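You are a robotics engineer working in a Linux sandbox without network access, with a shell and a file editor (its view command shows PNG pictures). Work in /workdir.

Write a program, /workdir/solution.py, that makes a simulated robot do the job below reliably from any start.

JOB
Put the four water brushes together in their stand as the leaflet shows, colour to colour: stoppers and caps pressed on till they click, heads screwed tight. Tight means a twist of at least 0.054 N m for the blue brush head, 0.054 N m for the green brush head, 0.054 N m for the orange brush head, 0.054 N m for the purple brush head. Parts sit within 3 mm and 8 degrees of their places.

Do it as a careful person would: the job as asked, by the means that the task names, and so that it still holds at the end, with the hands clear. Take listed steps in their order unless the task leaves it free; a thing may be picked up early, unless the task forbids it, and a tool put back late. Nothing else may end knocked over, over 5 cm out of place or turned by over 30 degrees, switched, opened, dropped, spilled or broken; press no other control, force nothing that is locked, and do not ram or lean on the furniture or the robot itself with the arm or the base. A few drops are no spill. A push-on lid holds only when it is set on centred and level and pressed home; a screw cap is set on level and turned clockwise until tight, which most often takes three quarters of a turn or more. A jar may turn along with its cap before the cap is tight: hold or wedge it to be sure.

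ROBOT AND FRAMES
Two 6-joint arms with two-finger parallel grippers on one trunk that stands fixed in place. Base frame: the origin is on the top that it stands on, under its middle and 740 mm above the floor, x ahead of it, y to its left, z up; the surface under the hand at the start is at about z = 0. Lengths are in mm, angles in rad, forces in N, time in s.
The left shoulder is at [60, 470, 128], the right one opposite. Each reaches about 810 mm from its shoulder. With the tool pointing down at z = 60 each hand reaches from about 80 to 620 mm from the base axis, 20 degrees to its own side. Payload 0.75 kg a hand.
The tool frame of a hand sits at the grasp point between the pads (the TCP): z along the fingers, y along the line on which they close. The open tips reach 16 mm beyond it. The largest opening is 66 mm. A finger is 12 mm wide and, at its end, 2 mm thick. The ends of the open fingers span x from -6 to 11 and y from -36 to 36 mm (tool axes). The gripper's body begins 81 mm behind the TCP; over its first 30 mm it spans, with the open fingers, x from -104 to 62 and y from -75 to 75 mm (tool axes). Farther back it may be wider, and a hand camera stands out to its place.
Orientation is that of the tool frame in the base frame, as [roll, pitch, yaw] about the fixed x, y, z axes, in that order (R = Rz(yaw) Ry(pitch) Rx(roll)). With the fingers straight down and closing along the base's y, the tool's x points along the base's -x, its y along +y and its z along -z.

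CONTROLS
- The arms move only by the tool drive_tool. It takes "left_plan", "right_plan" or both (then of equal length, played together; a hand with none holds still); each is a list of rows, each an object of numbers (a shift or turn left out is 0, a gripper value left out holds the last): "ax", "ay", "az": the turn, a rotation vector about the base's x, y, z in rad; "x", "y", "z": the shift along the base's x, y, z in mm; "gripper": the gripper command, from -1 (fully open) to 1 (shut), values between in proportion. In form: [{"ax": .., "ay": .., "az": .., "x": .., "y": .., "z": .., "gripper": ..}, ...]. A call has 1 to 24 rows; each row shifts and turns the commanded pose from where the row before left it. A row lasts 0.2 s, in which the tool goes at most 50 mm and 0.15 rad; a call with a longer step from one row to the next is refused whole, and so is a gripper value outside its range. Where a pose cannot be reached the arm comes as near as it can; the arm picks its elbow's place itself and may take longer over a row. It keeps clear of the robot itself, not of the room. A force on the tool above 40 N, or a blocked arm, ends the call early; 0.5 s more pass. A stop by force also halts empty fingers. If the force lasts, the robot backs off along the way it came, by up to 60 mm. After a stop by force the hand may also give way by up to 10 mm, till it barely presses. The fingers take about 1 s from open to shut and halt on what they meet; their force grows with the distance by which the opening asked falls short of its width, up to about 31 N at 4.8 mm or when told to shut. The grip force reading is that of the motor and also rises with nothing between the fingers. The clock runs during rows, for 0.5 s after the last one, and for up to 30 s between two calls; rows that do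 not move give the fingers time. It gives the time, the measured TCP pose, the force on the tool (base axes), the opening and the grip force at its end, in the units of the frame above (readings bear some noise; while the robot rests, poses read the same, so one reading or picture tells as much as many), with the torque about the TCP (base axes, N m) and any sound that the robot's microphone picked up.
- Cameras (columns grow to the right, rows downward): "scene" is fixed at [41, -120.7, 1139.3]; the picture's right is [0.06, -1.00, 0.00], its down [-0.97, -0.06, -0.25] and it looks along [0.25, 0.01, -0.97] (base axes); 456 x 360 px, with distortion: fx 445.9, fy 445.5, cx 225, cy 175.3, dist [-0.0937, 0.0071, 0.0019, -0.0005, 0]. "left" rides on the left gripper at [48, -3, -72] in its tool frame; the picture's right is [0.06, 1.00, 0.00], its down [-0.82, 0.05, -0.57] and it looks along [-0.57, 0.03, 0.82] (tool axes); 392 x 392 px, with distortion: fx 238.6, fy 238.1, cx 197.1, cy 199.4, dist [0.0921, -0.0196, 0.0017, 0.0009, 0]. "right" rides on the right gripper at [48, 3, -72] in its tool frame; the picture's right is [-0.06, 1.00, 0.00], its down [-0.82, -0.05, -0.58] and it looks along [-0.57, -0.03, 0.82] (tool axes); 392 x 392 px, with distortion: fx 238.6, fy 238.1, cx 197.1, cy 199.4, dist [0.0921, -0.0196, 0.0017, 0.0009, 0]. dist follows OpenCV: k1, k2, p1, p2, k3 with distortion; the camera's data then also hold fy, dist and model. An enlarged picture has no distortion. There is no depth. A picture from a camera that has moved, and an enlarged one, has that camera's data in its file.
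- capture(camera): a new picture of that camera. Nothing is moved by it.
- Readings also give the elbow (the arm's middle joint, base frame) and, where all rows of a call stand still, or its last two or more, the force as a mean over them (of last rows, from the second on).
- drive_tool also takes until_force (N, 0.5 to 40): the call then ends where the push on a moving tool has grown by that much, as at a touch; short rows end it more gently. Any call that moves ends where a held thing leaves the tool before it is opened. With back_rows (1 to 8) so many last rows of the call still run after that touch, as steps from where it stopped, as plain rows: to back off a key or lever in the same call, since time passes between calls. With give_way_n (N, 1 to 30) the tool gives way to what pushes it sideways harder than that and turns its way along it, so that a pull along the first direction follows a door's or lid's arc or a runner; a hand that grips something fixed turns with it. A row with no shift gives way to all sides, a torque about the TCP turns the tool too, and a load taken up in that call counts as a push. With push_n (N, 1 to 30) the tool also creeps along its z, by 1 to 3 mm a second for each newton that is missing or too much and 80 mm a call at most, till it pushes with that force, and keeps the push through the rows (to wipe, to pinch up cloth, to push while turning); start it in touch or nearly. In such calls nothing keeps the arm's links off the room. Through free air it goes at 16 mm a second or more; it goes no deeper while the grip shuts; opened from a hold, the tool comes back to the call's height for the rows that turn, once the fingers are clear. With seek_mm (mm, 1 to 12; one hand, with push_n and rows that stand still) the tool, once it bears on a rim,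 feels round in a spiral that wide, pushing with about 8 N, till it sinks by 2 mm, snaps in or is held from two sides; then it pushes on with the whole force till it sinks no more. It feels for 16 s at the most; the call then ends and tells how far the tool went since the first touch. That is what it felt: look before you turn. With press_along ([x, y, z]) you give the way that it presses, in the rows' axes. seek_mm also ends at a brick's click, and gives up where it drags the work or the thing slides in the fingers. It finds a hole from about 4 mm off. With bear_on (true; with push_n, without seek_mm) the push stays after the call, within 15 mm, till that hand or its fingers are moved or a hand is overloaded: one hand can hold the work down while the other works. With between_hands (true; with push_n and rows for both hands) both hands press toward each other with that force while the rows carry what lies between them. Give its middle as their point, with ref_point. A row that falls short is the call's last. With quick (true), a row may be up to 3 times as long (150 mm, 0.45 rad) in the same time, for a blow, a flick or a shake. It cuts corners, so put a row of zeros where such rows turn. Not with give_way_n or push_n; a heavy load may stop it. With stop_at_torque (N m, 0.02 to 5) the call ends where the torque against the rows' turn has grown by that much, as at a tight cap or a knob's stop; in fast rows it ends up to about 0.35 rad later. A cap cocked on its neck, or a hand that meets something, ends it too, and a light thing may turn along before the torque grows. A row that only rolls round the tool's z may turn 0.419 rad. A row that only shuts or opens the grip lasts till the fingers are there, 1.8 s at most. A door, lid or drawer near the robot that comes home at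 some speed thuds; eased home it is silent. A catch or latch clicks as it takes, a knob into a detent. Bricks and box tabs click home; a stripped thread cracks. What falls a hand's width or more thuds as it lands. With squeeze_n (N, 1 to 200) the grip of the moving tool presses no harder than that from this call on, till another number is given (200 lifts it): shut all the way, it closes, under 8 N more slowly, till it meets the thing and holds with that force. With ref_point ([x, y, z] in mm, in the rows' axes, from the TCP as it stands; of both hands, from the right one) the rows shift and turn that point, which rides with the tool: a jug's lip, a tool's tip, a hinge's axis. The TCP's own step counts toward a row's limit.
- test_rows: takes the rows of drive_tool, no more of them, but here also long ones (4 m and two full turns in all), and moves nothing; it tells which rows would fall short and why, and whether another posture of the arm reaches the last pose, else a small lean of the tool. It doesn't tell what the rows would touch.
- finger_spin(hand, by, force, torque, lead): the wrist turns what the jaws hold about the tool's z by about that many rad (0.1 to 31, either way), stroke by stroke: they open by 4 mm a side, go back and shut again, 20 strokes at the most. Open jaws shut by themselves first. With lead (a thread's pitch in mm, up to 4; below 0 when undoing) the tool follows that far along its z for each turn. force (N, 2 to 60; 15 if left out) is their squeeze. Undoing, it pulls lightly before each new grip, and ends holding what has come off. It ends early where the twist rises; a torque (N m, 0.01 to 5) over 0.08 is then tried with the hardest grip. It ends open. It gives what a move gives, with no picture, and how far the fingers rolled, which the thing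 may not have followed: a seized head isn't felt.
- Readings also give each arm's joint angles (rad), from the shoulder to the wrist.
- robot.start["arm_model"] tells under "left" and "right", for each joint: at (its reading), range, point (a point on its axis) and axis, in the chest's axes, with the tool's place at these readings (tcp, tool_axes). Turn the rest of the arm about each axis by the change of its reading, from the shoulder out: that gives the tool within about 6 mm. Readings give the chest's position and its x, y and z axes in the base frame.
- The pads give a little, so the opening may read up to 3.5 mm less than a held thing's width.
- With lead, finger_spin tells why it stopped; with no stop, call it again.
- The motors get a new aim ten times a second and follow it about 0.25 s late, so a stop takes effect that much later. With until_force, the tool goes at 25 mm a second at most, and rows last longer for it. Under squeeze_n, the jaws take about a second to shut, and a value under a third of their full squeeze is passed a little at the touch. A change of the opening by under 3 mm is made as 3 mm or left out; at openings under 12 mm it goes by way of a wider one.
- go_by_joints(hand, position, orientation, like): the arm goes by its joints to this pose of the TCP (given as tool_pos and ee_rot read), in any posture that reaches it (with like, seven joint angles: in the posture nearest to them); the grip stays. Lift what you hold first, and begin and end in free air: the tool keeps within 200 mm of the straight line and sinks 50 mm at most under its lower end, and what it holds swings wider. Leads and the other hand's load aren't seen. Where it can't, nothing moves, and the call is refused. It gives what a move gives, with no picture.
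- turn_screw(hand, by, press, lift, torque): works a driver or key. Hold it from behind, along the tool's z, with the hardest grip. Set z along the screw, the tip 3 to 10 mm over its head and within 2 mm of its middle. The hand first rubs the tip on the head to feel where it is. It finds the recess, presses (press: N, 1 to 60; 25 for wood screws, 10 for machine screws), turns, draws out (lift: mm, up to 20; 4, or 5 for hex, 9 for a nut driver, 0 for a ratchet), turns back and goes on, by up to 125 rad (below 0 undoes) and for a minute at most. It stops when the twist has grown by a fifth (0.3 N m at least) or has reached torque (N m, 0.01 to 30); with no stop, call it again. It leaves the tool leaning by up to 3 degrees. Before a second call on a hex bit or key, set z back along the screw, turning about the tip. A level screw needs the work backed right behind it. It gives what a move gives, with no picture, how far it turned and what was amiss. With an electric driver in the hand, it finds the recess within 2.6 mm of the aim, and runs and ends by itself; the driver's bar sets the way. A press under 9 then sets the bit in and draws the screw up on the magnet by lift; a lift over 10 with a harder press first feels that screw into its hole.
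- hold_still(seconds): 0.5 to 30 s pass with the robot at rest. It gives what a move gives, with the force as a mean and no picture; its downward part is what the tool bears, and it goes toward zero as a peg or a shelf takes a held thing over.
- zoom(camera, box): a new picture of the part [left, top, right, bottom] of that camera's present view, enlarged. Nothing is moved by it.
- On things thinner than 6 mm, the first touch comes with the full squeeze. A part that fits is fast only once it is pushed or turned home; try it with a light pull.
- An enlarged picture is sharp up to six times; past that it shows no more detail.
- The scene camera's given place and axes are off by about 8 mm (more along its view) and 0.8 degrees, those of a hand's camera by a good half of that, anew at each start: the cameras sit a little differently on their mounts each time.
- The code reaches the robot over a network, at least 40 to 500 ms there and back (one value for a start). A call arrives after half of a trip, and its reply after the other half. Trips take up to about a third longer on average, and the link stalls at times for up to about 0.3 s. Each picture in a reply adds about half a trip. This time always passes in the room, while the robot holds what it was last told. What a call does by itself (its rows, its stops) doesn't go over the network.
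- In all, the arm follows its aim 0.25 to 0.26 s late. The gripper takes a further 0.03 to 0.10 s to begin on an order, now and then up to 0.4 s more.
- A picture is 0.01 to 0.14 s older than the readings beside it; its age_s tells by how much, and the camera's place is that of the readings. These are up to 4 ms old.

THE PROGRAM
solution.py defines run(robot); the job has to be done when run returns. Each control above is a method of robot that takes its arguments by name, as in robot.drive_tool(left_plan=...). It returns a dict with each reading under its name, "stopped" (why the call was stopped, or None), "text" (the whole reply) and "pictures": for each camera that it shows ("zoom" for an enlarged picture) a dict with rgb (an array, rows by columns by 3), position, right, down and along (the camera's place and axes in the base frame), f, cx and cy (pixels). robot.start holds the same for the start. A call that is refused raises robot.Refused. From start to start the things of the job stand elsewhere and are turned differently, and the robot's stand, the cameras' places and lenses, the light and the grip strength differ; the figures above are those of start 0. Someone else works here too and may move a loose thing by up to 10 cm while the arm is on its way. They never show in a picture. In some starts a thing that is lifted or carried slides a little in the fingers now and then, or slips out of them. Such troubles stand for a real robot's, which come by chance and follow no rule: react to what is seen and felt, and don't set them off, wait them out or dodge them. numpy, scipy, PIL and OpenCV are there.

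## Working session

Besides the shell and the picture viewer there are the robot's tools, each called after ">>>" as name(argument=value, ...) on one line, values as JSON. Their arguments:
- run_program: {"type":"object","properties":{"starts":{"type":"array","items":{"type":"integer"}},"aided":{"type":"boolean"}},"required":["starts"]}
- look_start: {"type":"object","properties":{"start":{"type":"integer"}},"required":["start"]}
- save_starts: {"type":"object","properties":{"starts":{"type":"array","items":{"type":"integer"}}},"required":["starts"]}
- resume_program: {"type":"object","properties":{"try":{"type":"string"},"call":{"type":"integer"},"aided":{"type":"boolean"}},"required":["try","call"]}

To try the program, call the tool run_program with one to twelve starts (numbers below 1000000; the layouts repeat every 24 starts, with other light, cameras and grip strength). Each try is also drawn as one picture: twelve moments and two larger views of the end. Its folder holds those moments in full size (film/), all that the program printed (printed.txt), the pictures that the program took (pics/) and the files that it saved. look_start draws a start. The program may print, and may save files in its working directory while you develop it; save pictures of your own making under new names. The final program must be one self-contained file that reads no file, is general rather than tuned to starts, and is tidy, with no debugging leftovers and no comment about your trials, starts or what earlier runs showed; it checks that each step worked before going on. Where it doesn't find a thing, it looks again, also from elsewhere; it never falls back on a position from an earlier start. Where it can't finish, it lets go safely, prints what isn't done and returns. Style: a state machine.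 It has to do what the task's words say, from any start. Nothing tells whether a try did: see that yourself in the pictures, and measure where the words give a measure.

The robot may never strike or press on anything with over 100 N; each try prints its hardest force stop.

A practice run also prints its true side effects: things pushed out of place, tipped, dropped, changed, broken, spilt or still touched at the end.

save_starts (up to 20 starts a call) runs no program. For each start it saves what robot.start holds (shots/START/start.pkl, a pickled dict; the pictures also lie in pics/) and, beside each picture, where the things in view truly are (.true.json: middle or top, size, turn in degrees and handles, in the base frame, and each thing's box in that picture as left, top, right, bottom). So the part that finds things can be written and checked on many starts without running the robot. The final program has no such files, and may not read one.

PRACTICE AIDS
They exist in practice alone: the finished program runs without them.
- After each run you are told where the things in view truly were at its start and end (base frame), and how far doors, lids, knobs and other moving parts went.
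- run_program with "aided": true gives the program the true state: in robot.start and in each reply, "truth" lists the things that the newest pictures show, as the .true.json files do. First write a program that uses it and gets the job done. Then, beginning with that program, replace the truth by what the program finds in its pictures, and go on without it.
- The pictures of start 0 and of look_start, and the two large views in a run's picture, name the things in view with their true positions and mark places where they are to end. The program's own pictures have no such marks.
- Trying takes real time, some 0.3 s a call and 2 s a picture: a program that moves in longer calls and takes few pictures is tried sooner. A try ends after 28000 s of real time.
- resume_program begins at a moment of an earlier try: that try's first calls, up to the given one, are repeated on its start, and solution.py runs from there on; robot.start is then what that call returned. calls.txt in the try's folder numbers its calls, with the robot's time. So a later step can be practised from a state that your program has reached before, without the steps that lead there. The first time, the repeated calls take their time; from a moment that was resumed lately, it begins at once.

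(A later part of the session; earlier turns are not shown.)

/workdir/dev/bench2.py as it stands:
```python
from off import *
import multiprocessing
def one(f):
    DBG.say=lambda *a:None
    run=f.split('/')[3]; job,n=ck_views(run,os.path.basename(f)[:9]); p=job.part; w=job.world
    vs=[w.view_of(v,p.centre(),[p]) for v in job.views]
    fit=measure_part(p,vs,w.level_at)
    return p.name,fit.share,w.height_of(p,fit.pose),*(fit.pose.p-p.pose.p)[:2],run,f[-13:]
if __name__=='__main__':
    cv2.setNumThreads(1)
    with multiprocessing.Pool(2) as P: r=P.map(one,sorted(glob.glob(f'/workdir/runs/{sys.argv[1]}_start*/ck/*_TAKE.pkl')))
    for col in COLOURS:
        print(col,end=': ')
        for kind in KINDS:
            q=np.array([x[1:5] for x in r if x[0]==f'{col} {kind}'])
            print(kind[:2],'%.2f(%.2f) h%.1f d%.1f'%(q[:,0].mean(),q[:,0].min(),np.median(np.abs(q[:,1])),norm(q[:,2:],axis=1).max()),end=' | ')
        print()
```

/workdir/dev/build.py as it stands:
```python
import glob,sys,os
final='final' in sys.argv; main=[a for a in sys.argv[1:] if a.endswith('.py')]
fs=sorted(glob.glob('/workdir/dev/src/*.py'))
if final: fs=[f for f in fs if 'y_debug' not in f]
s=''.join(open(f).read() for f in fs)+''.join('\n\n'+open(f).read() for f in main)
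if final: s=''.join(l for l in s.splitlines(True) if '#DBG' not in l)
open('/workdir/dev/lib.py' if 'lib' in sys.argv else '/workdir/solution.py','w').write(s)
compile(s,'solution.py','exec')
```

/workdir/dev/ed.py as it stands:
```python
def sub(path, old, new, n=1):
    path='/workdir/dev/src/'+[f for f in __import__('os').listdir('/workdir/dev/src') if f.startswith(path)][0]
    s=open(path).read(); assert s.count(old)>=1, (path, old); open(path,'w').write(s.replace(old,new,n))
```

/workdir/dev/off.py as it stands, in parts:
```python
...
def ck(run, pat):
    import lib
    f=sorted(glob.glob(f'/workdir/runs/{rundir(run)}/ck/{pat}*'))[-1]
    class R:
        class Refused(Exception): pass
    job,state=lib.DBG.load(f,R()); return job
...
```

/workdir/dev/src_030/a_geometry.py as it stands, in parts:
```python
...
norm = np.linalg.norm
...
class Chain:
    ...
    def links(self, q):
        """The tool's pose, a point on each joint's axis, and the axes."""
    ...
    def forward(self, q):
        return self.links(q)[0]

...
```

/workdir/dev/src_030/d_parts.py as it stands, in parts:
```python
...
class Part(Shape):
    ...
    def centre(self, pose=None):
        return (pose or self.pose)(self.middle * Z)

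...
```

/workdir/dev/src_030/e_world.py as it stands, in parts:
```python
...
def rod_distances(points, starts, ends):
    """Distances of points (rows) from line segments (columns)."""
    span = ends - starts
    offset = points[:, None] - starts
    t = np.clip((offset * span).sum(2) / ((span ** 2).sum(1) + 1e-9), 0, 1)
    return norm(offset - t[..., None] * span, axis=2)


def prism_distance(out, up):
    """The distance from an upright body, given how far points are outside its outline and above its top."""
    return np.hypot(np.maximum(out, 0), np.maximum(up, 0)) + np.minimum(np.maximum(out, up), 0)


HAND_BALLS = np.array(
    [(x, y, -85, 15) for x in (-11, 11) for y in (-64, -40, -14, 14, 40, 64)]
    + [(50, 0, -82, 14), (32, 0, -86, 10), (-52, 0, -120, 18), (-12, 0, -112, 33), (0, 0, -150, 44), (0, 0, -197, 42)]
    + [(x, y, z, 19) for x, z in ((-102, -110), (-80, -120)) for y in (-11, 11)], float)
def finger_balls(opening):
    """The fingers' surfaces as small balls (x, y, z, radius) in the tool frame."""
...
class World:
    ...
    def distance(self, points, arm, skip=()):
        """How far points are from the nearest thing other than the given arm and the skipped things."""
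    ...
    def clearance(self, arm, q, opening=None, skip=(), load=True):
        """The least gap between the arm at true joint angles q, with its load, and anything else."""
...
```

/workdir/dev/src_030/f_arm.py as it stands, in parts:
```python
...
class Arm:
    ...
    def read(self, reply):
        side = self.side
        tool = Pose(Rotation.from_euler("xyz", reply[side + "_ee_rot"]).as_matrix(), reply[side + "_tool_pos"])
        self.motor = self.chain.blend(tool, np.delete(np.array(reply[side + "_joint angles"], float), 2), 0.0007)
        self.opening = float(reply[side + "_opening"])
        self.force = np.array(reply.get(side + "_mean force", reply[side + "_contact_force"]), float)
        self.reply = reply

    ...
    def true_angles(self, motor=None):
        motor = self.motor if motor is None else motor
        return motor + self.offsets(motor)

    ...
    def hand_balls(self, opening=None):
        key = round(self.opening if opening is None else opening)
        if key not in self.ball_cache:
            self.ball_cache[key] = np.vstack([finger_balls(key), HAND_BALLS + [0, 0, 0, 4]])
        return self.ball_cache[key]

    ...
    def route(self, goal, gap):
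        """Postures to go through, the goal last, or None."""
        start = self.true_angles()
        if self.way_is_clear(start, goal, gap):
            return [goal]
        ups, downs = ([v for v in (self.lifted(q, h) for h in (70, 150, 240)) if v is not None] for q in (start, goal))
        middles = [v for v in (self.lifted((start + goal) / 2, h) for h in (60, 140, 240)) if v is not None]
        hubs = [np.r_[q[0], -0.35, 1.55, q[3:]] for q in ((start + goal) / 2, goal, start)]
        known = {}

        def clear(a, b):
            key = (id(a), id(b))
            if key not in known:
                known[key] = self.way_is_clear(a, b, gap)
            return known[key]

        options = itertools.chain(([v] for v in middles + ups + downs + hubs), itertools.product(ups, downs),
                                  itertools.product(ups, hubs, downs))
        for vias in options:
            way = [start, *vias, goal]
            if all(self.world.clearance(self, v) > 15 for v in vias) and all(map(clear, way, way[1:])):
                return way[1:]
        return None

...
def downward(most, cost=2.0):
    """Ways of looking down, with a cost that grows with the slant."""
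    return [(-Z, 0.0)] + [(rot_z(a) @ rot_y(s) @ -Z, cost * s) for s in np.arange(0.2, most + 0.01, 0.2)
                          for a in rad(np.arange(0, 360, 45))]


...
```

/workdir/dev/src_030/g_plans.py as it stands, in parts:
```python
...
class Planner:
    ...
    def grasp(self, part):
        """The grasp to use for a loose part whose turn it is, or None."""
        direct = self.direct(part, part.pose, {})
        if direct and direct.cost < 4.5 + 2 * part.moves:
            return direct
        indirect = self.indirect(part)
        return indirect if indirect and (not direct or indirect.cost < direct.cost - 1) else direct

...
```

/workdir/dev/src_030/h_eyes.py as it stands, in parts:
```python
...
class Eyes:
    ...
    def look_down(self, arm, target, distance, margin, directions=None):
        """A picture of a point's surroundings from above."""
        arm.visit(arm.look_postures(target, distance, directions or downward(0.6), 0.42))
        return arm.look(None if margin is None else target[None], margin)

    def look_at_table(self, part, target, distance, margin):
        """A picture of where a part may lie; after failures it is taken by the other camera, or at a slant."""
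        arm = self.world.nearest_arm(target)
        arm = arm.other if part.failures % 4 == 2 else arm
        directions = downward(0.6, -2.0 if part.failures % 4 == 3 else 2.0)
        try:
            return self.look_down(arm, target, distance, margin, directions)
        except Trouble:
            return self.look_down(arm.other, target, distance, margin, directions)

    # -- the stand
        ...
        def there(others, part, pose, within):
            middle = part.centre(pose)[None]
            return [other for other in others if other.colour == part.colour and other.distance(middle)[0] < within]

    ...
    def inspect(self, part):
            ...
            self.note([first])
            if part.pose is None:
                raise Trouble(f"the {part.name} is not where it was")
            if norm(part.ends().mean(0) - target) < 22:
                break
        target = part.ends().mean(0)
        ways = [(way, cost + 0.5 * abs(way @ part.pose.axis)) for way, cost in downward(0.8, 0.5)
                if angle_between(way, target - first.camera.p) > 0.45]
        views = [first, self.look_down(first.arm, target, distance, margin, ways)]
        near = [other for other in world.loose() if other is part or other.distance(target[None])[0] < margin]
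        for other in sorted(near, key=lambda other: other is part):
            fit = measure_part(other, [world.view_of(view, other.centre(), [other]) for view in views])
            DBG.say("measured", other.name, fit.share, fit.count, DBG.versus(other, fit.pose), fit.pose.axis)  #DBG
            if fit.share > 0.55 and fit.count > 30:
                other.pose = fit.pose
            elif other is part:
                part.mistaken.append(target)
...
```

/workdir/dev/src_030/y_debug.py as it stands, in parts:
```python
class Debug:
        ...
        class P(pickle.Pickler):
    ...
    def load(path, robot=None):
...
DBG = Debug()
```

```bash
cd /workdir/dev && cat bench.py bench2.py bench3.py; cat tr.sh lw.sh rs.sh; ls -t m_*.py | head -3 | xargs tail -n +1
```

```text
"""bench.py RUN : measure_held on the last two views before each INSERT / line-up trouble"""
from off import *
import multiprocessing, lib
def cases(R):
    for run in sorted(glob.glob(f'/workdir/runs/{R}_start*')):
        run=os.path.basename(run); prev=None
        for f in sorted(glob.glob(f'/workdir/runs/{run}/ck/*.pkl'),key=os.path.getmtime):
            b=os.path.basename(f)[:-4]
            if prev and prev.endswith('LINE_UP'): yield run,b,prev
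            prev=b
def one(case):
    run,b,prev=case; out=[]
    DBG.say=lambda *a: out.append(a)
    job0,n0=ck_views(run,prev); job,n=ck_views(run,b); p=job.part
    if n-n0<2 or not p.holder: return None
    vs=[posed(run,k,job) for k in (n0+1,n0+2)]
    if vs[0].arm is not p.holder: return None
    for v in vs: v.arm.motor=v.motor; v.arm.opening=v.d['opening']
    p.grip=job0.part.grip
    try: job.eyes.measure_held(p,vs)
    except Trouble as t: pass
    a=[o for o in out if o[0]=='held'][-1]
    return (run[9:],b,p.name,a[1],a[2],a[5],a[6],a[3],a[7])
if __name__=='__main__':
    cv2.setNumThreads(1)
    with multiprocessing.Pool(8) as P: r=[x for x in P.map(one,list(cases(sys.argv[1]))) if x]
    pickle.dump(r,open('/tmp/bench.pkl','wb'))
    for kind in KINDS:
        for col in ('blue',None,'orange'):
            q=[x for x in r if x[2].endswith(kind) and (x[2].startswith(col) if col else x[2].startswith(('green','purple')))]
            h=np.array([x[3] for x in q]); pl=np.array([x[5] for x in q])
            if len(q): print(kind,col,len(q),'held %.2f min %.2f'%(h.mean(),h.min()),'place %.2f min %.2f'%(pl.mean(),pl.min()))
    with np.printoptions(precision=1,suppress=True):
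        for x in r:
            if min(x[3],x[5])<0.55: print(*x[:3],'%.2f %d %.2f %d'%x[3:7],x[7],x[8][:3])
from off import *
def one(f):
    DBG.say=lambda *a:None
    run=f.split('/')[3]; job,n=ck_views(run,os.path.basename(f)[:9]); p=job.part; w=job.world
    vs=[w.view_of(v,p.centre(),[p]) for v in job.views]
    fit=measure_part(p,vs,w.level_at)
    return p.name,fit.share,w.height_of(p,fit.pose),*(fit.pose.p-p.pose.p)[:2],run,f[-13:]
if __name__=='__main__':
    cv2.setNumThreads(1)
    with multiprocessing.Pool(2) as P: r=P.map(one,sorted(glob.glob(f'/workdir/runs/{sys.argv[1]}_start*/ck/*_TAKE.pkl')))
    for col in COLOURS:
        print(col,end=': ')
        for kind in KINDS:
            q=np.array([x[1:5] for x in r if x[0]==f'{col} {kind}'])
            print(kind[:2],'%.2f(%.2f) h%.1f d%.1f'%(q[:,0].mean(),q[:,0].min(),np.median(np.abs(q[:,1])),norm(q[:,2:],axis=1).max()),end=' | ')
        print()
"""bench3.py [colour] : spot_parts on all survey views against the truth"""
from off import *
import multiprocessing, re
COL=sys.argv[1] if len(sys.argv)>1 else 'orange'
def one(run):
    DBG.say=lambda *a: None
    f=sorted(glob.glob(f'/workdir/runs/{run}/ck/*CHOOSE*'))[0]
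    job,n=ck_views(run,os.path.basename(f)[:-4]); w=job.world; out=[]
    parts=[p for p in w.parts.values() if p.colour==COL]
    truth={p.kind:np.array(DBG.truth[k]['centre'],float) for p in parts if (k:=COL+(' ' if p.kind=='stopper' else ' brush ')+p.kind) in DBG.truth}
    for k in range(1,n+1):
        v=posed(run,k,job)
        if not v.tag.startswith('SURVEY'): continue
        v=w.table_view(v); got=spot_parts(v,parts,w.level_at)
        hit={}
        for p,f,s in got:
            c=p.ends(f.pose).mean(0); ok=p.kind in truth and norm((c-truth[p.kind])[:2])<16
            if ok: hit[p.kind]=max(hit.get(p.kind,0),f.share*s)
            else: out.append((run,k,p.kind,'false' if min(norm(c-t) for t in truth.values())>45 else 'wrong',f.share*s))
        for p in parts:
            if p.kind in truth and v.sees((truth[p.kind]+ring(0,p.length/2))[None]).all(): out.append((run,k,p.kind,'true',hit.get(p.kind,0)))
    return out
if __name__=='__main__':
    cv2.setNumThreads(1)
    runs=[os.path.basename(r) for R in ('026','029','03?','04?') for r in sorted(glob.glob(f'/workdir/runs/{R}_start*'))]+['024_start7','024_start9']
    runs=[r for r in runs if glob.glob(f'/workdir/runs/{r}/ck/*SURVEY*') and V(r,1).d['truth']]
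    with multiprocessing.Pool(2) as P: r=sum(P.map(one,runs),[])
    pickle.dump(r,open('/tmp/bench3.pkl','wb'))
    for kind in KINDS:
        t=np.array([x[4] for x in r if x[2]==kind and x[3]=='true'])
        print(kind,len(t),'found %.2f'%(t>0.5).mean(),'good %.2f'%(t>0.75).mean(),'false>.5',sum(x[2]==kind and x[3]=='false' and x[4]>0.5 for x in r),'wrong>.5',sum(x[2]==kind and x[3]=='wrong' and x[4]>0.5 for x in r),'false leads',sum(x[2]==kind and x[3]=='false' for x in r))
    print([(x[0][1:3]+'_'+x[0][9:],x[1],x[2][:2],round(x[4],2)) for x in r if x[3]=='true' and x[4]<0.5])
    print([(x[0][1:3]+'_'+x[0][9:],x[1],x[2][:2],x[3][0],round(float(x[4]),2)) for x in r if x[3]!='true' and x[4]>0.5])
#!/bin/bash
# tr.sh run : troubles per start
for d in $(ls -d /workdir/runs/$1* | sort -t t -k3 -n); do echo "--- $(basename $d) $(tail -1 $d/log.txt | sed -e 's/.*(real/(real/') $(tail -1 $d/printed.txt 2>/dev/null | cut -c1-60)"
python3 - $d <<'PY'
import sys,re,itertools
st='';out=[]
for l in open(sys.argv[1]+'/log.txt'):
    m=re.match(r'\[(\d+)s c(\d+) v(\d+)\] (.*)',l)
    if not m: continue
    t=m.group(4)
    if t.startswith('=='): st=t[3:].split(' (real')[0]
    elif t.startswith(('TROUBLE','CRASH','stand moved')):
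        w=st.split(); msg=t.replace('TROUBLE: ','').replace('the '+' '.join(w[1:]),'it')[:70]
        out.append((st+': '+msg,m.group(2)))
seen={}
for k,c in out: seen.setdefault(k,[]).append(c)
for k,c in seen.items(): print('  ',k,'@',','.join(c[:3]),f'x{len(c)}' if len(c)>3 else '')
PY
done
#!/bin/bash
# lw.sh run from to : log window by call number
f=$(ls -d /workdir/runs/$1 /workdir/runs/$1_* 2>/dev/null | head -1)
awk -v a=$2 -v b=$3 '{c=$2; sub("c","",c); if (c+0>=a && c+0<=b) print}' $f/log.txt | grep -v "stops so far" | grep -v "== \(CHOOSE\|RELEASE\|INSERT\|PRESS\|RECOVER\)" | sed -e 's/^\[[0-9]*s \(c[0-9]* v[0-9]*\)\]/\1/' -e 's/  */ /g' -e 's/ (real.*//' | cut -c1-${W:-170} | uniq
#!/bin/bash
# rs.sh run call-prefix [extra main files]
f=$(ls /workdir/runs/$1*/ck/$2* | head -1); echo "RESUME = '$f'" > /workdir/dev/m_res.py; shift; shift
cd /workdir/dev; python3 build.py m_res.py "$@"; echo $f
==> m_x.py <==
def MAIN(job, state):
    w = job.world; arm = w.arms[1]; rng = np.random.default_rng(1); out = []
    for a in w.arms: a.park()
    w.floor = 0
    arm.swing(np.array([0.4, 0.0, 2.0, 0, 1.1, 0]))
    start = arm.chain.forward(arm.command)
    while len(out) < 700:
        q = np.array([rng.uniform(-0.4, 1.6), rng.uniform(-0.5, 0.6), rng.uniform(2.2, 2.95), rng.uniform(-1.2, 1.2), rng.uniform(0.4, 1.6), rng.uniform(-2.8, 2.8)])
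        t = arm.chain.forward(q)
        if not (8 < t.p[2] < 70 and t.axis[2] < -0.6 and w.clearance(arm, q, 21) > -15): continue
        poses = [arm.chain.forward(x) for x in np.linspace(arm.command, q, 7)]
        rows = [dict(zip(("x", "y", "z", "ax", "ay", "az"), np.r_[b.p - a.p, turn_of(b.R @ a.R.T)].tolist())) for a, b in zip(poses, poses[1:])]
        r = job.robot.test_rows(right_plan=rows)
        out.append((q, r['text']))
    DBG.dump('guard', out)

==> m_res.py <==
RESUME = '/workdir/runs/026_start5/ck/0474_SCREW.pkl'

==> m_stop.py <==
STOP = lambda job, state: job.part is not None and job.part.kind == 'head' and job.part.colour == 'green' or job.setbacks > 2
```

```bash
cd /workdir/dev && python3 build.py lib && cat > /tmp/t.py <<'E'
from off import *
DBG.say=lambda *a:None
for f in sorted(glob.glob('/workdir/runs/02[69]_start*/ck/*_TAKE.pkl')+glob.glob('/workdir/runs/030_start*/ck/*_TAKE.pkl')):
    run=f.split('/')[3]; job=ck(run,os.path.basename(f)[:9]); p=job.plan; arm=p.arm
    tool=arm.chain.forward(p.posture); b=arm.hand_balls(p.opening); P=tool(b[:,:3])
    d=prism_distance(norm((P-arm.chain.shoulder)[:,:2],axis=1)-109,P[:,2]-81)-b[:,3]
    if d.min()<14:
        nf=len(finger_balls(20))
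        print(run,os.path.basename(f)[:4],job.part.name,job.part.centre().round(),'r',norm((job.part.centre()-arm.chain.shoulder)[:2]).round(),'fing',d[:nf].min().round(1),b[d[:nf].argmin(),2],'hand',d[nf:].min().round(1),b[nf+d[nf:].argmin()],p.direct,p.posture.round(2))
E
PYTHONPATH=. python3 /tmp/t.py
```

```text
Traceback (most recent call last):
  File "/tmp/t.py", line 1, in <module>
    from off import *
  File "/workdir/dev/off.py", line 4, in <module>
    from lib import *
  File "/workdir/dev/lib.py", line 11, in <module>
    import cv2
ModuleNotFoundError: No module named 'cv2'
```

```bash
cd /workdir/dev && cat > /tmp/t2.py <<'E'
import pickle,numpy as np
T=pickle.load(open('truth24.pkl','rb'))
print(type(T), list(T)[:3] if isinstance(T,dict) else len(T))
for s in (T if isinstance(T,dict) else range(len(T))):
    t=T[s]
    for k,v in t.items():
        if any(w in k for w in ('stopper','head','cap','barrel')) and 'centre' in v:
            c=np.array(v['centre'],float)
            r=min(np.hypot(c[0]-60,c[1]-y) for y in (470,-470)); r0=np.hypot(*c[:2])
            if r<190 or r0<160: print(s,k,c,round(r),round(r0))
E
python3 /tmp/t2.py; ./lw.sh 030_start42 255 345
```

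```text
<class 'dict'> [0, 1, 2]
0 purple brush head [ 246. -458.    8.] 186 520
1 blue stopper [ 186. -357.    6.] 169 403
1 orange stopper [ 116. -366.    6.] 118 384
2 green brush head [ 239. -415.   10.] 187 479
7 blue brush cap [ 193. -366.    9.] 169 414
8 purple brush head [ 181. -336.    8.] 181 382
9 green stopper [106. -18.   6.] 454 108
9 orange brush cap [ 184. -367.    9.] 161 411
10 green brush head [ 234. -421.   10.] 181 482
10 orange stopper [ 151. -330.    6.] 167 363
19 blue stopper [ 136. -324.    6.] 165 351
19 orange brush cap [ 198. -360.    9.] 176 411
22 green brush head [ 209. -464.   10.] 149 509
23 blue stopper [ 227. -425.    6.] 173 482
23 green brush head [ 218. -370.   10.] 187 429
c255 v64 stage 4.00 [-0.76 -0.37 2.41] [-1.8 16.7 1.4] 19.80
c262 v66 == CHECK purple barrel
c262 v66 seating purple barrel 0.87 152 place 0.97 33
c262 v66 sits [-0.64 -0.1 -0.38 0.4 0.34 -0.62]
c262 v66 truth [-3.39 3.31 -0.62]
c262 v66 == FIND blue barrel
c268 v67 noted ['orange stopper', 'blue barrel'] unknown [] leads 5
c268 v67 == INSPECT blue barrel
c271 v68 noted ['blue barrel'] unknown [] leads 5
c275 v69 measured blue barrel 0.99 287 [-3.81 4.48 1.28] [0.95 0.32 0.01]
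c275 v69 height 0.65
c275 v69 plan left True across 1 12.00 50 30.00 1.46 [2.5 0. 9.35] [0.64 0.37 1.82 0.19 1.07 0.87]
c275 v69 == TAKE blue barrel
c281 v70 aimed blue barrel 1.00 158 [-0.7 -0.88 -0.88] [0.14 0.17 0.37]
c284 v70 shut 19.80 33.60 [0.61 0.16 0.21] [0.72 0.43 4.2 ]
c286 v70 == LINE_UP blue barrel
c297 v73 held 0.87 243 [-0.52 -0.36 -0.14 -0.27 0.49 0.82] place 0.93 43 [ 0.04 -0.69 0.28 -0. 0. 0.02] slack [-0.28 -1.84 -1.5 -0.97]
c297 v73 miss [-0.84 1.13 -7.7 ] 0.44
c299 v73 settled [-0.18 -0.49 1.19] 2
c300 v73 stage 21.00 [-0.76 -0.64 21.39] [0.5 0.1 3.9] 19.80
c301 v73 stage 4.00 [-0.32 -0.35 4.99] [-2.5 2.3 4.6] 19.80
c308 v75 == CHECK blue barrel
c308 v75 seating blue barrel 0.96 150 place 0.93 13
c308 v75 sits [ 0.16 0.02 0.52 -0.43 0.11 -0.41]
c308 v75 truth [-1.92 4.17 0.34]
c308 v75 == INSPECT blue stopper
c313 v76 noted ['blue stopper'] unknown [] leads 5
c316 v77 measured blue stopper 0.94 149 [-0.81 1.51 -0.62] [-0.73 -0.68 -0.02]
c316 v77 height -0.79
c316 v77 plan right True across 1 2.00 16 16.50 3.25 [ 2.5 0. 13.36] [-0.19 -0.13 2.52 0.21 0.9 2.05]
c316 v77 == TAKE blue stopper
c317 v77 TROUBLE: no clear way
c317 v77 == INSPECT blue stopper
c320 v78 noted ['blue stopper'] unknown [] leads 5
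c323 v79 measured blue stopper 0.95 155 [-1.59 2.3 -0.8 ] [-0.73 -0.68 -0.02]
c323 v79 height -0.98
c323 v79 plan right True across 1 2.00 16 21.00 3.50 [ 2.5 0. 11.5] [-0.06 -0.25 2.63 0.06 0.72 2.29]
c323 v79 == TAKE blue stopper
c324 v79 TROUBLE: no clear way
c324 v79 == INSPECT green stopper
c327 v80 noted ['green stopper', 'green cap'] unknown [] leads 5
c330 v81 measured green cap 0.96 94 [-0.8 2.42 1.95] [0.21 0.89 0.41]
c330 v81 measured green stopper 0.98 113 [-1.48 2.71 1.59] [ 0.84 -0.55 0. ]
c330 v81 height 1.59
c330 v81 plan right False endwise 1 0.00 9.00 27.00 0.23 [ 2.5 0. 11.36] [ 0.24 0.05 2.29 -0. 0.8 2.39]
c330 v81 == TAKE green stopper
c334 v82 aimed green stopper 1.00 56 [ 0.05 0.23 -0.07] [ 0.02 -0.03 1.55]
c337 v82 shut 16.70 32.90 [-3.07 1.53 -0.7 ] [ 1.85 -0.32 6.09]
c339 v82 == LAY_ASIDE green stopper
c344 v82 == INSPECT green stopper
```

```bash
cd /workdir/dev && echo $PYTHONPATH; PYTHONPATH=.:$PYTHONPATH python3 /tmp/t.py
```

```text
026_start1 0401 orange stopper [ 109. -364.    6.] r 117.0 fing 3.4 15.5 hand 21.2 [ 50.   0. -82.  18.] False [ 1.09  0.05  2.49  0.01  1.23 -0.01]
026_start1 0831 blue cap [ 246. -355.   18.] r 219.0 fing 45.2 -64.0 hand 10.2 [-102.   11. -110.   23.] True [ 1.22 -0.03  2.64 -0.87  0.96 -1.22]
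026_start4 0429 green stopper [ 118. -365.    7.] r 120.0 fing -0.1 -40.0 hand 14.7 [ 50.   0. -82.  18.] False [ 1.06 -0.12  2.59  0.03  1.11 -0.24]
026_start4 0837 purple head [ 264. -447.   11.] r 206.0 fing 43.5 -64.0 hand 6.0 [-11.  64. -85.  19.] True [ 0.76  0.    2.61 -0.79  0.99 -0.6 ]
029_start11 0305 blue stopper [ 208. -421.    6.] r 156.0 fing 10.8 -40.0 hand 2.2 [ 11. -64. -85.  19.] False [-0.14 -0.08  2.58  0.38  1.06  0.48]
029_start11 0851 blue cap [ 235. -308.    9.] r 238.0 fing 52.5 -64.0 hand 0.3 [-102.  -11. -110.   23.] True [ 0.34 -0.24  2.76  0.97  0.54  1.28]
029_start17 0719 orange head [ 209. -297.   11.] r 228.0 fing 48.9 -64.0 hand 9.8 [-11. -64. -85.  19.] True [ 0.24 -0.07  2.7   1.03  0.83  0.73]
029_start18 0314 blue stopper [ 264. -468.    6.] r 204.0 fing 26.9 -64.0 hand -5.3 [-102.  -11. -110.   23.] True [-0.4  -0.33  2.78  0.65  0.63  1.47]
029_start18 0327 blue stopper [ 265. -468.    6.] r 205.0 fing 27.4 -64.0 hand -4.2 [-102.  -11. -110.   23.] True [-0.4  -0.33  2.78 -2.49 -0.63 -1.68]
029_start18 0556 blue stopper [ 264. -468.    6.] r 204.0 fing 34.8 -64.0 hand 4.7 [-102.  -11. -110.   23.] True [-0.2  -0.31  2.71  0.31  0.64  1.95]
029_start3 0690 purple head [ 245. -379.   11.] r 207.0 fing 49.6 -64.0 hand 13.9 [ 11.  64. -85.  19.] True [ 1.1   0.05  2.55 -0.72  1.04 -0.57]
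029_start8 0790 purple head [ 201. -345.   11.] r 188.0 fing 35.1 -40.0 hand 6.4 [ 11.  64. -85.  19.] True [ 1.34  0.04  2.55 -0.63  1.08 -0.51]
030_start10 0711 green head [ 149. -371.   10.] r 133.0 fing 12.3 -40.0 hand 23.2 [ 50.   0. -82.  18.] True [ 0.7  -0.02  2.51  0.09  1.16  0.12]
030_start19 0315 blue stopper [ 130. -279.    6.] r 204.0 fing 40.5 -64.0 hand -1.3 [-11.  64. -85.  19.] True [ 1.81 -0.12  2.65 -0.71  0.88 -0.8 ]
030_start20 0473 purple stopper [ 165. -313.    6.] r 189.0 fing 34.5 -64.0 hand -3.9 [-11. -64. -85.  19.] True [ 0.38 -0.11  2.63  0.62  0.94  0.72]
030_start20 0487 purple stopper [ 165. -314.    6.] r 188.0 fing 33.2 -64.0 hand -4.9 [-11. -64. -85.  19.] True [ 0.33 -0.07  2.63 -2.48 -0.97 -2.5 ]
030_start20 0506 purple stopper [ 165. -313.    6.] r 189.0 fing 34.2 -64.0 hand -4.2 [-11.  64. -85.  19.] True [ 0.19  0.11  2.59  0.76  1.14 -2.73]
030_start20 0516 purple stopper [ 165. -314.    6.] r 188.0 fing 33.4 -64.0 hand -5.2 [-11.  64. -85.  19.] True [ 0.18  0.1   2.59 -2.38 -1.13  0.41]
030_start20 0529 purple stopper [ 165. -313.    6.] r 189.0 fing 34.4 -64.0 hand -3.8 [-11. -64. -85.  19.] True [ 0.46 -0.16  2.64 -2.58 -0.89 -2.29]
030_start20 0550 purple stopper [ 165. -313.    6.] r 189.0 fing 34.1 -64.0 hand -0.4 [-11. -64. -85.  19.] True [ 0.63 -0.24  2.65  0.4   0.81  1.14]
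030_start31 0472 green stopper [ 166. -242.    6.] r 251.0 fing 89.9 -64.0 hand 5.1 [-102.  -11. -110.   23.] True [ 1.08 -0.19  2.59  0.11  0.56  2.76]
030_start42 0489 blue stopper [ 265. -468.    6.] r 205.0 fing 35.1 -64.0 hand 4.6 [-102.  -11. -110.   23.] True [-0.22 -0.31  2.71  0.33  0.64  1.92]
030_start42 0495 blue stopper [ 265. -467.    6.] r 205.0 fing 26.5 -64.0 hand -6.0 [-102.  -11. -110.   23.] True [-0.43 -0.33  2.79  0.72  0.63  1.39]
030_start42 0523 blue stopper [ 168. -312.    6.] r 192.0 fing 37.3 -64.0 hand -1.2 [-11. -64. -85.  19.] True [ 0.39 -0.11  2.63  0.62  0.93  0.74]
030_start42 0534 blue stopper [ 168. -311.    6.] r 192.0 fing 37.6 -64.0 hand -0.1 [-11. -64. -85.  19.] True [ 0.52 -0.18  2.64  0.51  0.85  0.96]
030_start42 0554 blue stopper [ 167. -311.    6.] r 192.0 fing 36.8 -64.0 hand -1.4 [-11. -64. -85.  19.] True [ 0.34 -0.06  2.62 -2.47 -0.97 -2.49]
030_start42 0568 blue stopper [ 166. -312.    6.] r 191.0 fing 36.1 -64.0 hand -2.5 [-11.  64. -85.  19.] True [ 0.24  0.05  2.6   0.74  1.09 -2.66]
030_start42 0579 blue stopper [ 168. -312.    6.] r 192.0 fing 37.5 -64.0 hand -0.0 [-11. -64. -85.  19.] True [ 0.52 -0.18  2.64 -2.64 -0.85 -2.18]
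030_start42 0600 blue stopper [ 167. -311.    6.] r 192.0 fing 37.1 -64.0 hand -1.6 [-11.  64. -85.  19.] True [ 0.19  0.11  2.58 -2.37 -1.14  0.41]
```

```bash
cd /workdir/dev && cat > /tmp/e1.py <<'E'
from ed import sub
sub('e_', '''        return float(min(gaps.min(), (own - [88, 40] - balls[:, 3:]).min()))''',
'''        body = tool(HAND_BALLS[:, :3])
        base = prism_distance(norm((body - shoulder)[:, :2], axis=1) - 109, body[:, 2] - 81)
        return float(min(gaps.min(), (own - [88, 40] - balls[:, 3:]).min(), (base - HAND_BALLS[:, 3] - 8).min()))''')
E
python3 -c "exec(open('/tmp/e1.py').read())" && python3 build.py lib && cat > /tmp/t.py <<'E'
from off import *
DBG.say=lambda *a:None
np.set_printoptions(precision=2,suppress=True,linewidth=200)
def parts_of(w,arm,q):
    tool, joints, axes = arm.chain.links(q)
    shoulder, elbow, wrist = joints[1:4]
    balls = arm.hand_balls(); hand = tool(balls[:, :3])
    forearm = wrist + np.outer((0.17, 0.33, 0.55, 0.78, 1.0), elbow - wrist)
    upper = shoulder + np.outer((0.65, 1.0), 0.962 * (elbow - shoulder) - 0.191 * np.cross(axes[1], elbow - shoulder))
    own = rod_distances(hand, np.array([shoulder - 60 * Z, shoulder]), np.array([shoulder + 30 * Z, elbow]))- [88, 40] - balls[:, 3:]
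    return 'hand %.0f fore %s upper %s own %s all %.0f'%((w.distance(hand,arm)-balls[:,3]).min(), (w.distance(forearm,arm)-[42,42,32,32,44]).round(), (w.distance(upper,arm)-32).round(), own.min(0).round(), w.clearance(arm,q))
for run,c in (('030_start42','0316_TAKE'),('030_start42','0323_TAKE'),('030_start42','0489_TAKE'),('026_start4','096*_TAKE')):
    job=ck(run,c); p=job.plan; arm=p.arm; w=job.world; arm.opening=p.opening
    s=arm.true_angles(); print(run,c,s,p.above)
    for t in np.linspace(0,1,9): print(t,parts_of(w,arm,s+t*(p.above-s)))
    print(arm.route(p.above,12))
E
PYTHONPATH=.:$PYTHONPATH python3 /tmp/t.py
```

```text
030_start42 0316_TAKE [ 0.37 -0.01  2.16 -0.29  1.34  0.47] [-0.19 -0.26  2.45  0.19  1.1   2.1 ]
0.0 hand 62 fore [196. 181. 171. 150. 118.] upper [109. 108.] own [118. 155.] all 62
0.125 hand 60 fore [175. 163. 157. 140. 112.] upper [107. 106.] own [114. 154.] all 60
0.25 hand 53 fore [156. 147. 144. 131. 106.] upper [107. 105.] own [104. 144.] all 53
0.375 hand 48 fore [137. 131. 132. 123. 102.] upper [107. 105.] own [ 85. 127.] all 48
0.5 hand 38 fore [120. 116. 122. 117. 100.] upper [108. 106.] own [ 70. 115.] all 38
0.625 hand 22 fore [104. 103. 112. 111.  98.] upper [109. 109.] own [ 61. 108.] all 22
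0.75 hand 11 fore [ 89.  91. 104. 107.  98.] upper [112. 113.] own [ 53. 101.] all 11
0.875 hand 9 fore [ 76.  81.  98. 104.  99.] upper [115. 118.] own [50. 99.] all 9
1.0 hand 16 fore [ 65.  72.  92. 103. 101.] upper [119. 125.] own [46. 96.] all 16
None
030_start42 0323_TAKE [ 0.01 -0.11  2.2   0.08  1.34 -1.72] [-0.06 -0.39  2.55  0.05  0.94  2.31]
0.0 hand 67 fore [102. 101. 111. 111.  98.] upper [110. 110.] own [ 88. 127.] all 67
0.125 hand 63 fore [100. 100. 110. 110.  98.] upper [110. 110.] own [ 81. 124.] all 63
0.25 hand 58 fore [ 98.  98. 109. 109.  98.] upper [110. 110.] own [ 92. 138.] all 58
0.375 hand 54 fore [ 97.  97. 108. 109.  98.] upper [111. 111.] own [ 77. 125.] all 54
0.5 hand 50 fore [ 95.  96. 108. 109.  98.] upper [111. 112.] own [ 72. 122.] all 50
0.625 hand 33 fore [ 94.  95. 107. 109.  99.] upper [112. 113.] own [ 58. 108.] all 33
0.75 hand 13 fore [ 93.  95. 107. 109. 100.] upper [112. 114.] own [38. 89.] all 13
0.875 hand 13 fore [ 92.  94. 107. 110. 100.] upper [113. 115.] own [31. 81.] all 13
1.0 hand 35 fore [ 92.  94. 107. 110. 101.] upper [114. 116.] own [21. 73.] all 21
None
030_start42 0489_TAKE [-0.11  0.01  2.11  0.16  1.46 -1.93] [-0.22 -0.47  2.62  0.25  0.87  2.02]
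0.0 hand 60 fore [69. 73. 90. 96. 91.] upper [110. 110.] own [108. 135.] all 60
0.125 hand 59 fore [67. 73. 90. 97. 92.] upper [111. 112.] own [ 95. 129.] all 59
0.25 hand 56 fore [67. 72. 90. 98. 94.] upper [113. 115.] own [ 97. 137.] all 56
0.375 hand 45 fore [ 67.  73.  91. 100.  97.] upper [115. 118.] own [ 84. 131.] all 45
0.5 hand 44 fore [ 67.  74.  93. 102. 100.] upper [117. 121.] own [ 73. 122.] all 44
0.625 hand 17 fore [ 68.  75.  95. 105. 103.] upper [120. 125.] own [ 62. 111.] all 17
0.75 hand -3 fore [ 69.  77.  97. 108. 107.] upper [123. 130.] own [34. 84.] all -3
0.875 hand -2 fore [ 71.  79. 100. 112. 111.] upper [126. 134.] own [23. 72.] all -2
1.0 hand 21 fore [ 73.  82. 103. 116. 116.] upper [129. 139.] own [18. 67.] all 18
None
026_start4 096*_TAKE [ 1.02  0.32  1.59 -0.38  0.96  1.64] [ 0.91  0.93  0.65 -0.11  1.74 -0.56]
0.0 hand 41 fore [242. 243. 265. 288. 281.] upper [201. 302.] own [301. 216.] all 41
0.125 hand 24 fore [247. 248. 264. 282. 276.] upper [196. 297.] own [318. 215.] all 24
0.25 hand 12 fore [231. 254. 265. 279. 270.] upper [191. 291.] own [338. 215.] all 12
0.375 hand 7 fore [215. 240. 268. 277. 263.] upper [185. 285.] own [361. 215.] all 7
0.5 hand 7 fore [199. 224. 269. 276. 257.] upper [180. 279.] own [376. 215.] all 7
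0.625 hand 6 fore [183. 208. 253. 277. 251.] upper [174. 273.] own [382. 214.] all 6
0.75 hand 7 fore [167. 192. 237. 263. 240.] upper [168. 267.] own [389. 214.] all 7
0.875 hand 15 fore [151. 177. 221. 246. 225.] upper [162. 261.] own [398. 212.] all 15
1.0 hand 27 fore [ 82. 104. 159. 216. 209.] upper [156. 254.] own [407. 206.] all 27
[array([ 0.96,  0.7 ,  0.51, -0.25,  1.86,  0.41]), array([ 0.91,  0.93,  0.65, -0.11,  1.74, -0.56])]
```

```bash
cd /workdir/dev && cat > /tmp/e1.py <<'E'
from ed import sub
sub('f_', '''        hubs = [np.r_[q[0], -0.35, 1.55, q[3:]] for q in ((start + goal) / 2, goal, start)]
''','''        inward = -0.5 * np.sign(self.chain.shoulder[1])
        hubs = [np.r_[turn, -0.35, 1.55, q[3:]] for q in ((start + goal) / 2, goal, start) for turn in (q[0], inward)]
''')
sub('f_', '''itertools.product(ups, downs),
                                  itertools.product(ups, hubs, downs))''','''itertools.product(ups, downs),
                                  itertools.product(ups + hubs, downs + hubs), itertools.product(ups, hubs, downs))''')
sub('h_','''        views = [first, self.look_down(first.arm, target, distance, margin, ways)]''','''        views = [first, self.look_with_either(first.arm, target, distance, margin, ways)]''')
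sub('h_','''        directions = downward(0.6, -2.0 if part.failures % 4 == 3 else 2.0)
        try:
            return self.look_down(arm, target, distance, margin, directions)
        except Trouble:
            return self.look_down(arm.other, target, distance, margin, directions)
''','''        return self.look_with_either(arm, target, distance, margin, downward(0.6, -2.0 if part.failures % 4 == 3 else 2.0))
''')
sub('h_','''    def look_at_table(''','''    def look_with_either(self, arm, *request):
        """Looks down with an arm, or with the other one if it cannot get there."""
        try:
            return self.look_down(arm, *request)
        except Trouble:
            return self.look_down(arm.other, *request)

    def look_at_table(''')
E
python3 -c "exec(open('/tmp/e1.py').read())" && python3 build.py lib && cat > /tmp/t.py <<'E'
from off import *
DBG.say=lambda *a:None
np.set_printoptions(precision=2,suppress=True,linewidth=200)
for run,c in (('030_start42','0316_TAKE'),('030_start42','0323_TAKE'),('030_start42','0489_TAKE'),('030_start42','0495_TAKE')):
    job=ck(run,c); p=job.plan; arm=p.arm; w=job.world; arm.opening=p.opening
    t0=time.time()
    print(run,c,[arm.route(p.above,g) for g in (34,22,12)],time.time()-t0)
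for run,c in (('026_start1','0401'),('026_start4','0429'),('029_start11','0305'),('029_start11','0851'),('029_start18','0314'),('030_start10','0711'),('030_start19','0315'),('030_start20','0473'),('030_start42','0489'),('030_start42','0523')):
    job=ck(run,c+'_TAKE'); job.part.tried=[]; t0=time.time(); p=job.planner.grasp(job.part)
    print(run,c,job.part.name,p and (p.direct,round(p.cost,1),p.posture,p.hold.way),round(time.time()-t0,1))
E
PYTHONPATH=.:$PYTHONPATH python3 /tmp/t.py; grep -h "no clear way" -B3 /workdir/runs/02[69]*/log.txt /workdir/runs/030*/log.txt | grep -c "no clear"; for r in 026 029 030; do ./tr.sh $r | grep -B0 "\-\-\-\|no clear" | grep -B1 "no clear"; done
```

```text
030_start42 0316_TAKE [[array([ 0.5 , -0.35,  1.55,  0.19,  1.1 ,  2.1 ]), array([-0.19, -0.26,  2.45,  0.19,  1.1 ,  2.1 ])], [array([ 0.5 , -0.35,  1.55, -0.05,  1.22,  1.29]), array([-0.19, -0.26,  2.45,  0.19,  1.1 ,  2.1 ])], [array([ 0.5 , -0.35,  1.55, -0.05,  1.22,  1.29]), array([-0.19, -0.26,  2.45,  0.19,  1.1 ,  2.1 ])]] 2.206735134124756
030_start42 0323_TAKE [[array([ 0.5 , -0.35,  1.55,  0.07,  1.14,  0.29]), array([-0.06, -0.39,  2.55,  0.05,  0.94,  2.31])], [array([ 0.5 , -0.35,  1.55,  0.07,  1.14,  0.29]), array([-0.06, -0.39,  2.55,  0.05,  0.94,  2.31])], [array([ 0.5 , -0.35,  1.55,  0.07,  1.14,  0.29]), array([-0.06, -0.39,  2.55,  0.05,  0.94,  2.31])]] 2.2537591457366943
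030_start42 0489_TAKE [[array([ 0.5 , -0.35,  1.55,  0.25,  0.87,  2.02]), array([-0.22, -0.47,  2.62,  0.25,  0.87,  2.02])], [array([ 0.5 , -0.35,  1.55,  0.25,  0.87,  2.02]), array([-0.22, -0.47,  2.62,  0.25,  0.87,  2.02])], [array([ 0.5 , -0.35,  1.55,  0.21,  1.16,  0.04]), array([-0.22, -0.47,  2.62,  0.25,  0.87,  2.02])]] 2.3123199939727783
030_start42 0495_TAKE [None, None, [array([ 0.5 , -0.35,  1.55,  0.54,  0.84,  1.62]), array([-0.43, -0.51,  2.71,  0.54,  0.84,  1.62])]] 3.0238394737243652
026_start1 0401 orange stopper (False, np.float64(0.3), array([ 1.09,  0.05,  2.49,  0.01,  1.23, -0.01]), 'endwise') 1.3
026_start4 0429 green stopper (False, np.float64(0.3), array([ 1.06, -0.12,  2.59,  0.03,  1.11, -0.24]), 'endwise') 0.8
029_start11 0305 blue stopper (False, np.float64(0.2), array([ 0.46, -0.04,  2.48, -0.12,  1.1 , -0.14]), 'endwise') 0.9
029_start11 0851 blue cap (True, np.float64(1.7), array([ 0.46, -0.1 ,  2.51,  0.41,  0.81,  1.97]), 'across') 0.2
029_start18 0314 blue stopper (True, np.float64(3.3), array([-0.19, -0.13,  2.52,  0.21,  0.9 ,  2.06]), 'across') 0.1
030_start10 0711 green head (True, np.float64(0.4), array([ 0.7 , -0.02,  2.51,  0.09,  1.16,  0.12]), 'across') 0.0
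030_start19 0315 blue stopper (True, np.float64(3.3), array([ 1.36, -0.08,  2.47, -0.12,  0.95, -1.71]), 'across') 0.1
030_start20 0473 purple stopper (True, np.float64(3.0), array([ 0.87, -0.11,  2.5 ,  0.08,  0.96,  1.62]), 'across') 0.1
030_start42 0489 blue stopper (True, np.float64(3.3), array([-0.19, -0.13,  2.52,  0.22,  0.9 ,  2.05]), 'across') 0.1
030_start42 0523 blue stopper (True, np.float64(3.0), array([ 0.87, -0.11,  2.49,  0.07,  0.96,  1.63]), 'across') 0.1
23
--- 026_start4 (real 2029 cpu 57) All four brushes are put together.
   TAKE green cap: no clear way @ 963 
--
   INSPECT purple cap: no clear way @ 988,991,994 x12
--
--
   TAKE blue stopper: no clear way @ 557 
--
   INSPECT green head: no clear way @ 703 
--
--
   INSPECT purple stopper: no clear way @ 498,542 
--
--
   TAKE blue stopper: no clear way @ 317,324,489 x4
--
   INSPECT blue stopper: no clear way @ 546,592 grep: warning: stray \ before -
grep: warning: stray \ before -
grep: warning: stray \ before -
grep: warning: stray \ before -
grep: warning: stray \ before -
grep: warning: stray \ before -
```

```bash
cd /workdir/dev && ./lw.sh 030_start22 110 215; echo; ./lw.sh 030_start21 805 850
```

```text
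c111 v34 noted ['blue barrel'] unknown [] leads 3
c114 v35 measured blue barrel 1.00 315 [2.61 1.58 0.57] [ 0.8 -0.6 -0. ]
c114 v35 height 0.56
c114 v35 plan left True across 1 22.00 50 30.00 0.57 [ 2.5 0. 10.41] [1.03 0.43 1.77 0.15 1.31 0.33]
c114 v35 == TAKE blue barrel
c118 v36 aimed blue barrel 1.00 156 [-0.11 -0.53 -0.26] [0. 0.01 0.57]
c121 v36 shut 19.80 33.20 [-0.3 0.54 0.15] [ 0.57 -1.62 4.42]
c123 v36 == LINE_UP blue barrel
c133 v39 held 0.82 188 [ 0.18 -0.41 -0.52 -0.39 -0.09 3.21] place 0.98 113 [ 0.71 0.95 1.06 -0. 0.02 -0.04] slack [0.4 0.71 0.41 0.54]
c133 v39 miss [ 0.68 -2.05 -5.55] 0.71
c137 v39 settled [-0.19 0.02 0.63] 4
c138 v39 stage 21.00 [-0.14 -0.65 25.01] [-0.5 -3.5 6.9] 19.80
c139 v39 stage 4.00 [ 0.75 2.39 24.78] [-8.8 14.7 16.9] 20.00
c140 v39 pushed 4.00 [-1.14 0.21 11.33] [ 4.22 -6.3 -2.47] 19.80
c142 v39 TROUBLE: the blue barrel is caught on a rim
c144 v39 == LINE_UP blue barrel
c152 v42 held 0.76 161 [-0.11 0.64 0.1 0.5 0.32 2.86] place 0.98 113 [-0.09 0.21 0.63 -0. 0.02 0.03] slack [0.99 0.77 0.94 0.87]
c152 v42 miss [ 0.62 -1. -8.69] 0.47
c156 v42 settled [-0.32 0.21 0.27] 4
c157 v42 stage 21.00 [ 3.04 1.17 29.06] [ 0.1 -3. 6.5] 19.80
c158 v42 pushed 21.00 [ 1.88 0.34 28.88] [0.94 0.53 5.42] 19.80
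c160 v42 TROUBLE: the blue barrel is caught on a rim
c162 v42 == LINE_UP blue barrel
c171 v45 held 0.83 204 [ 0.34 0.65 0.04 0.44 -0.13 1.72] place 0.98 121 [ 0.68 1. 1.34 0. -0.01 0.03] slack [ 1.62 1.26 0.92 -0.06]
c171 v45 miss [ 0.62 0.57 -8.94] 0.23
c173 v45 settled [ 0.28 -0.32 0.72] 2
c174 v45 stage 21.00 [ 2.57 -0.54 28.1 ] [-0.3 -2. 7.5] 19.80
c175 v45 pushed 21.00 [ 1.76 -0.94 28.12] [0.34 0.99 6.89] 19.80
c177 v45 TROUBLE: the blue barrel is caught on a rim
c179 v45 == LAY_ASIDE blue barrel
c186 v45 == INSPECT green barrel
c189 v46 noted ['green barrel'] unknown [] leads 3
c192 v47 measured purple barrel 1.00 173 [ 2.06 1.9 -0.31] [ 0.95 -0.3 -0. ]
c192 v47 measured green barrel 0.95 290 [1.8 2. 0.38] [ 1. -0.04 0. ]
c192 v47 height 0.13
c192 v47 plan left True across 1 30.00 50 30.00 0.24 [ 2.5 0. 11.35] [0.51 0.32 2.01 0.19 1.32 0.39]
c192 v47 == TAKE green barrel
c195 v48 aimed green barrel 0.96 147 [ 0.11 -0.13 -0.53] [-0. -0. 0.11]
c200 v48 shut 20.00 33.40 [ 0.14 -0.76 -0.64] [-5.97 1.91 3.39]
c202 v48 == LINE_UP green barrel
c212 v51 held 0.87 225 [-0.11 -0.25 -0.1 -0.22 0.03 -0.48] place 0.97 148 [-1.6 -2.26 -0.2 -0.03 0.07 -0.04] slack [-0.13 -0.03 0.38 -0.22]
c212 v51 miss [-1.84 2.47 -9.43] 0.14
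c215 v51 settled [ 0.58 -0.01 0.19] 3

c809 v144 held 0.89 131 [ 0.46 1.4 -0.06 0.15 -0.1 -0.16] place 0.98 205 [ 1.02 -0.23 0.14 0.37 -0.12 -0.82] slack [ 0.95 -0.34 -0.85 0.2 ]
c809 v144 miss [-1.85 0.51 -7.94] 0.69
c810 v144 settled [ 0.12 -0.13 0.21] 1
c811 v144 stage 12.00 [ 0.03 0.26 12. ] [2.9 2.6 3.8] 17.90
c812 v144 stage 3.50 [-0.41 -0.6 6.27] [5. 2.6 5.8] 17.90
c819 v146 == CHECK purple head
c819 v146 seating purple head 0.86 166 place 0.91 69
c819 v146 sits [0.04 0.21 5.86 0.9 0. 1.7 ]
c819 v146 truth [-0.24 0.26 -0.08]
c819 v146 == SCREW purple head
c819 v146 sweep right -2.60 2.60 [ 0.94 0.87 0.54 -0. 1.7 -2.6 ]
c822 v146 TROUBLE: a pose is out of reach
c822 v146 == CHECK purple head
c830 v148 seating purple head 0.82 157 place 1.00 76
c830 v148 sits [ 0.03 -0.02 6.32 -0.22 0.08 -0.66]
c830 v148 truth [-0.11 1.44 0.34]
c830 v148 == SCREW purple head
c830 v148 sweep left -2.60 2.60 [ 0.96 0.88 0.53 -0. 1.62 2.6 ]
c834 v148 TROUBLE: a pose is out of reach
c834 v148 == CHECK purple head
c842 v150 seating purple head 0.88 166 place 0.93 77
c842 v150 sits [-0.11 0.03 6.11 -0.06 -0.07 -0.22]
c842 v150 truth [ 0.07 -0.09 0.23]
c842 v150 == SCREW purple head
c842 v150 sweep right -2.60 2.60 [ 0.93 0.76 0.75 -0. 1.53 -2.6 ]
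```

```bash
cd /workdir/dev && ./tr.sh 030 | cut -c1-130
```

```text
--- 030_start0 (real 2852 cpu 71) All four brushes are put together.
--- 030_start10 (real 2475 cpu 78) All four brushes are put together.
   TAKE green head: it has moved @ 526 
   INSPECT green head: it is not where it was @ 529 
   INSPECT green head: no clear way @ 703 
--- 030_start12 (real 3068 cpu 82) All four brushes are put together.
   INSERT blue stopper: it is caught on a rim @ 315 
   INSERT green stopper: it is caught on a rim @ 384 
   LINE_UP blue head: a move fell short (None) @ 550 
--- 030_start15 (real 2928 cpu 86) All four brushes are put together.
   TAKE green barrel: it has moved @ 160 
   INSPECT green barrel: it is not where it was @ 163 
--- 030_start19 (real 2936 cpu 76) All four brushes are put together.
--- 030_start20 (real 2783 cpu 83) All four brushes are put together.
   TAKE purple stopper: a move was stopped (right hand out of reach, approached as far as the  @ 479,492,510 x5
   INSPECT purple stopper: no clear way @ 498,542 
--- 030_start21 (real 2797 cpu 79) All four brushes are put together.
   SCREW purple head: a pose is out of reach @ 822,834 
--- 030_start22 (real 2686 cpu 82) All four brushes are put together.
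   INSERT blue barrel: it is caught on a rim @ 142,160,177 
--- 030_start23 (real 2813 cpu 107) All four brushes are put together.
   TAKE blue barrel: it has moved @ 168 
--- 030_start31 (real 2720 cpu 90) All four brushes are put together.
   TAKE green stopper: it has moved @ 358 
   INSPECT green stopper: it is not where it was @ 361 
--- 030_start33 [1634s c1087 v182]    reply go_by_joints left ['head pan, tilt: [0.082, 1.033]'] All four brushes are put together
--- 030_start42 (real 2279 cpu 97) Not done: blue stopper, blue head, blue cap
   TAKE blue barrel: it has moved @ 121 
   INSPECT blue barrel: it does not look right @ 127 
   TAKE blue stopper: no clear way @ 317,324,489 x4
   TAKE blue stopper: a move was stopped (right hand out of reach, approached as far as the  @ 528,539,562 x6
   INSPECT blue stopper: no clear way @ 546,592 
```

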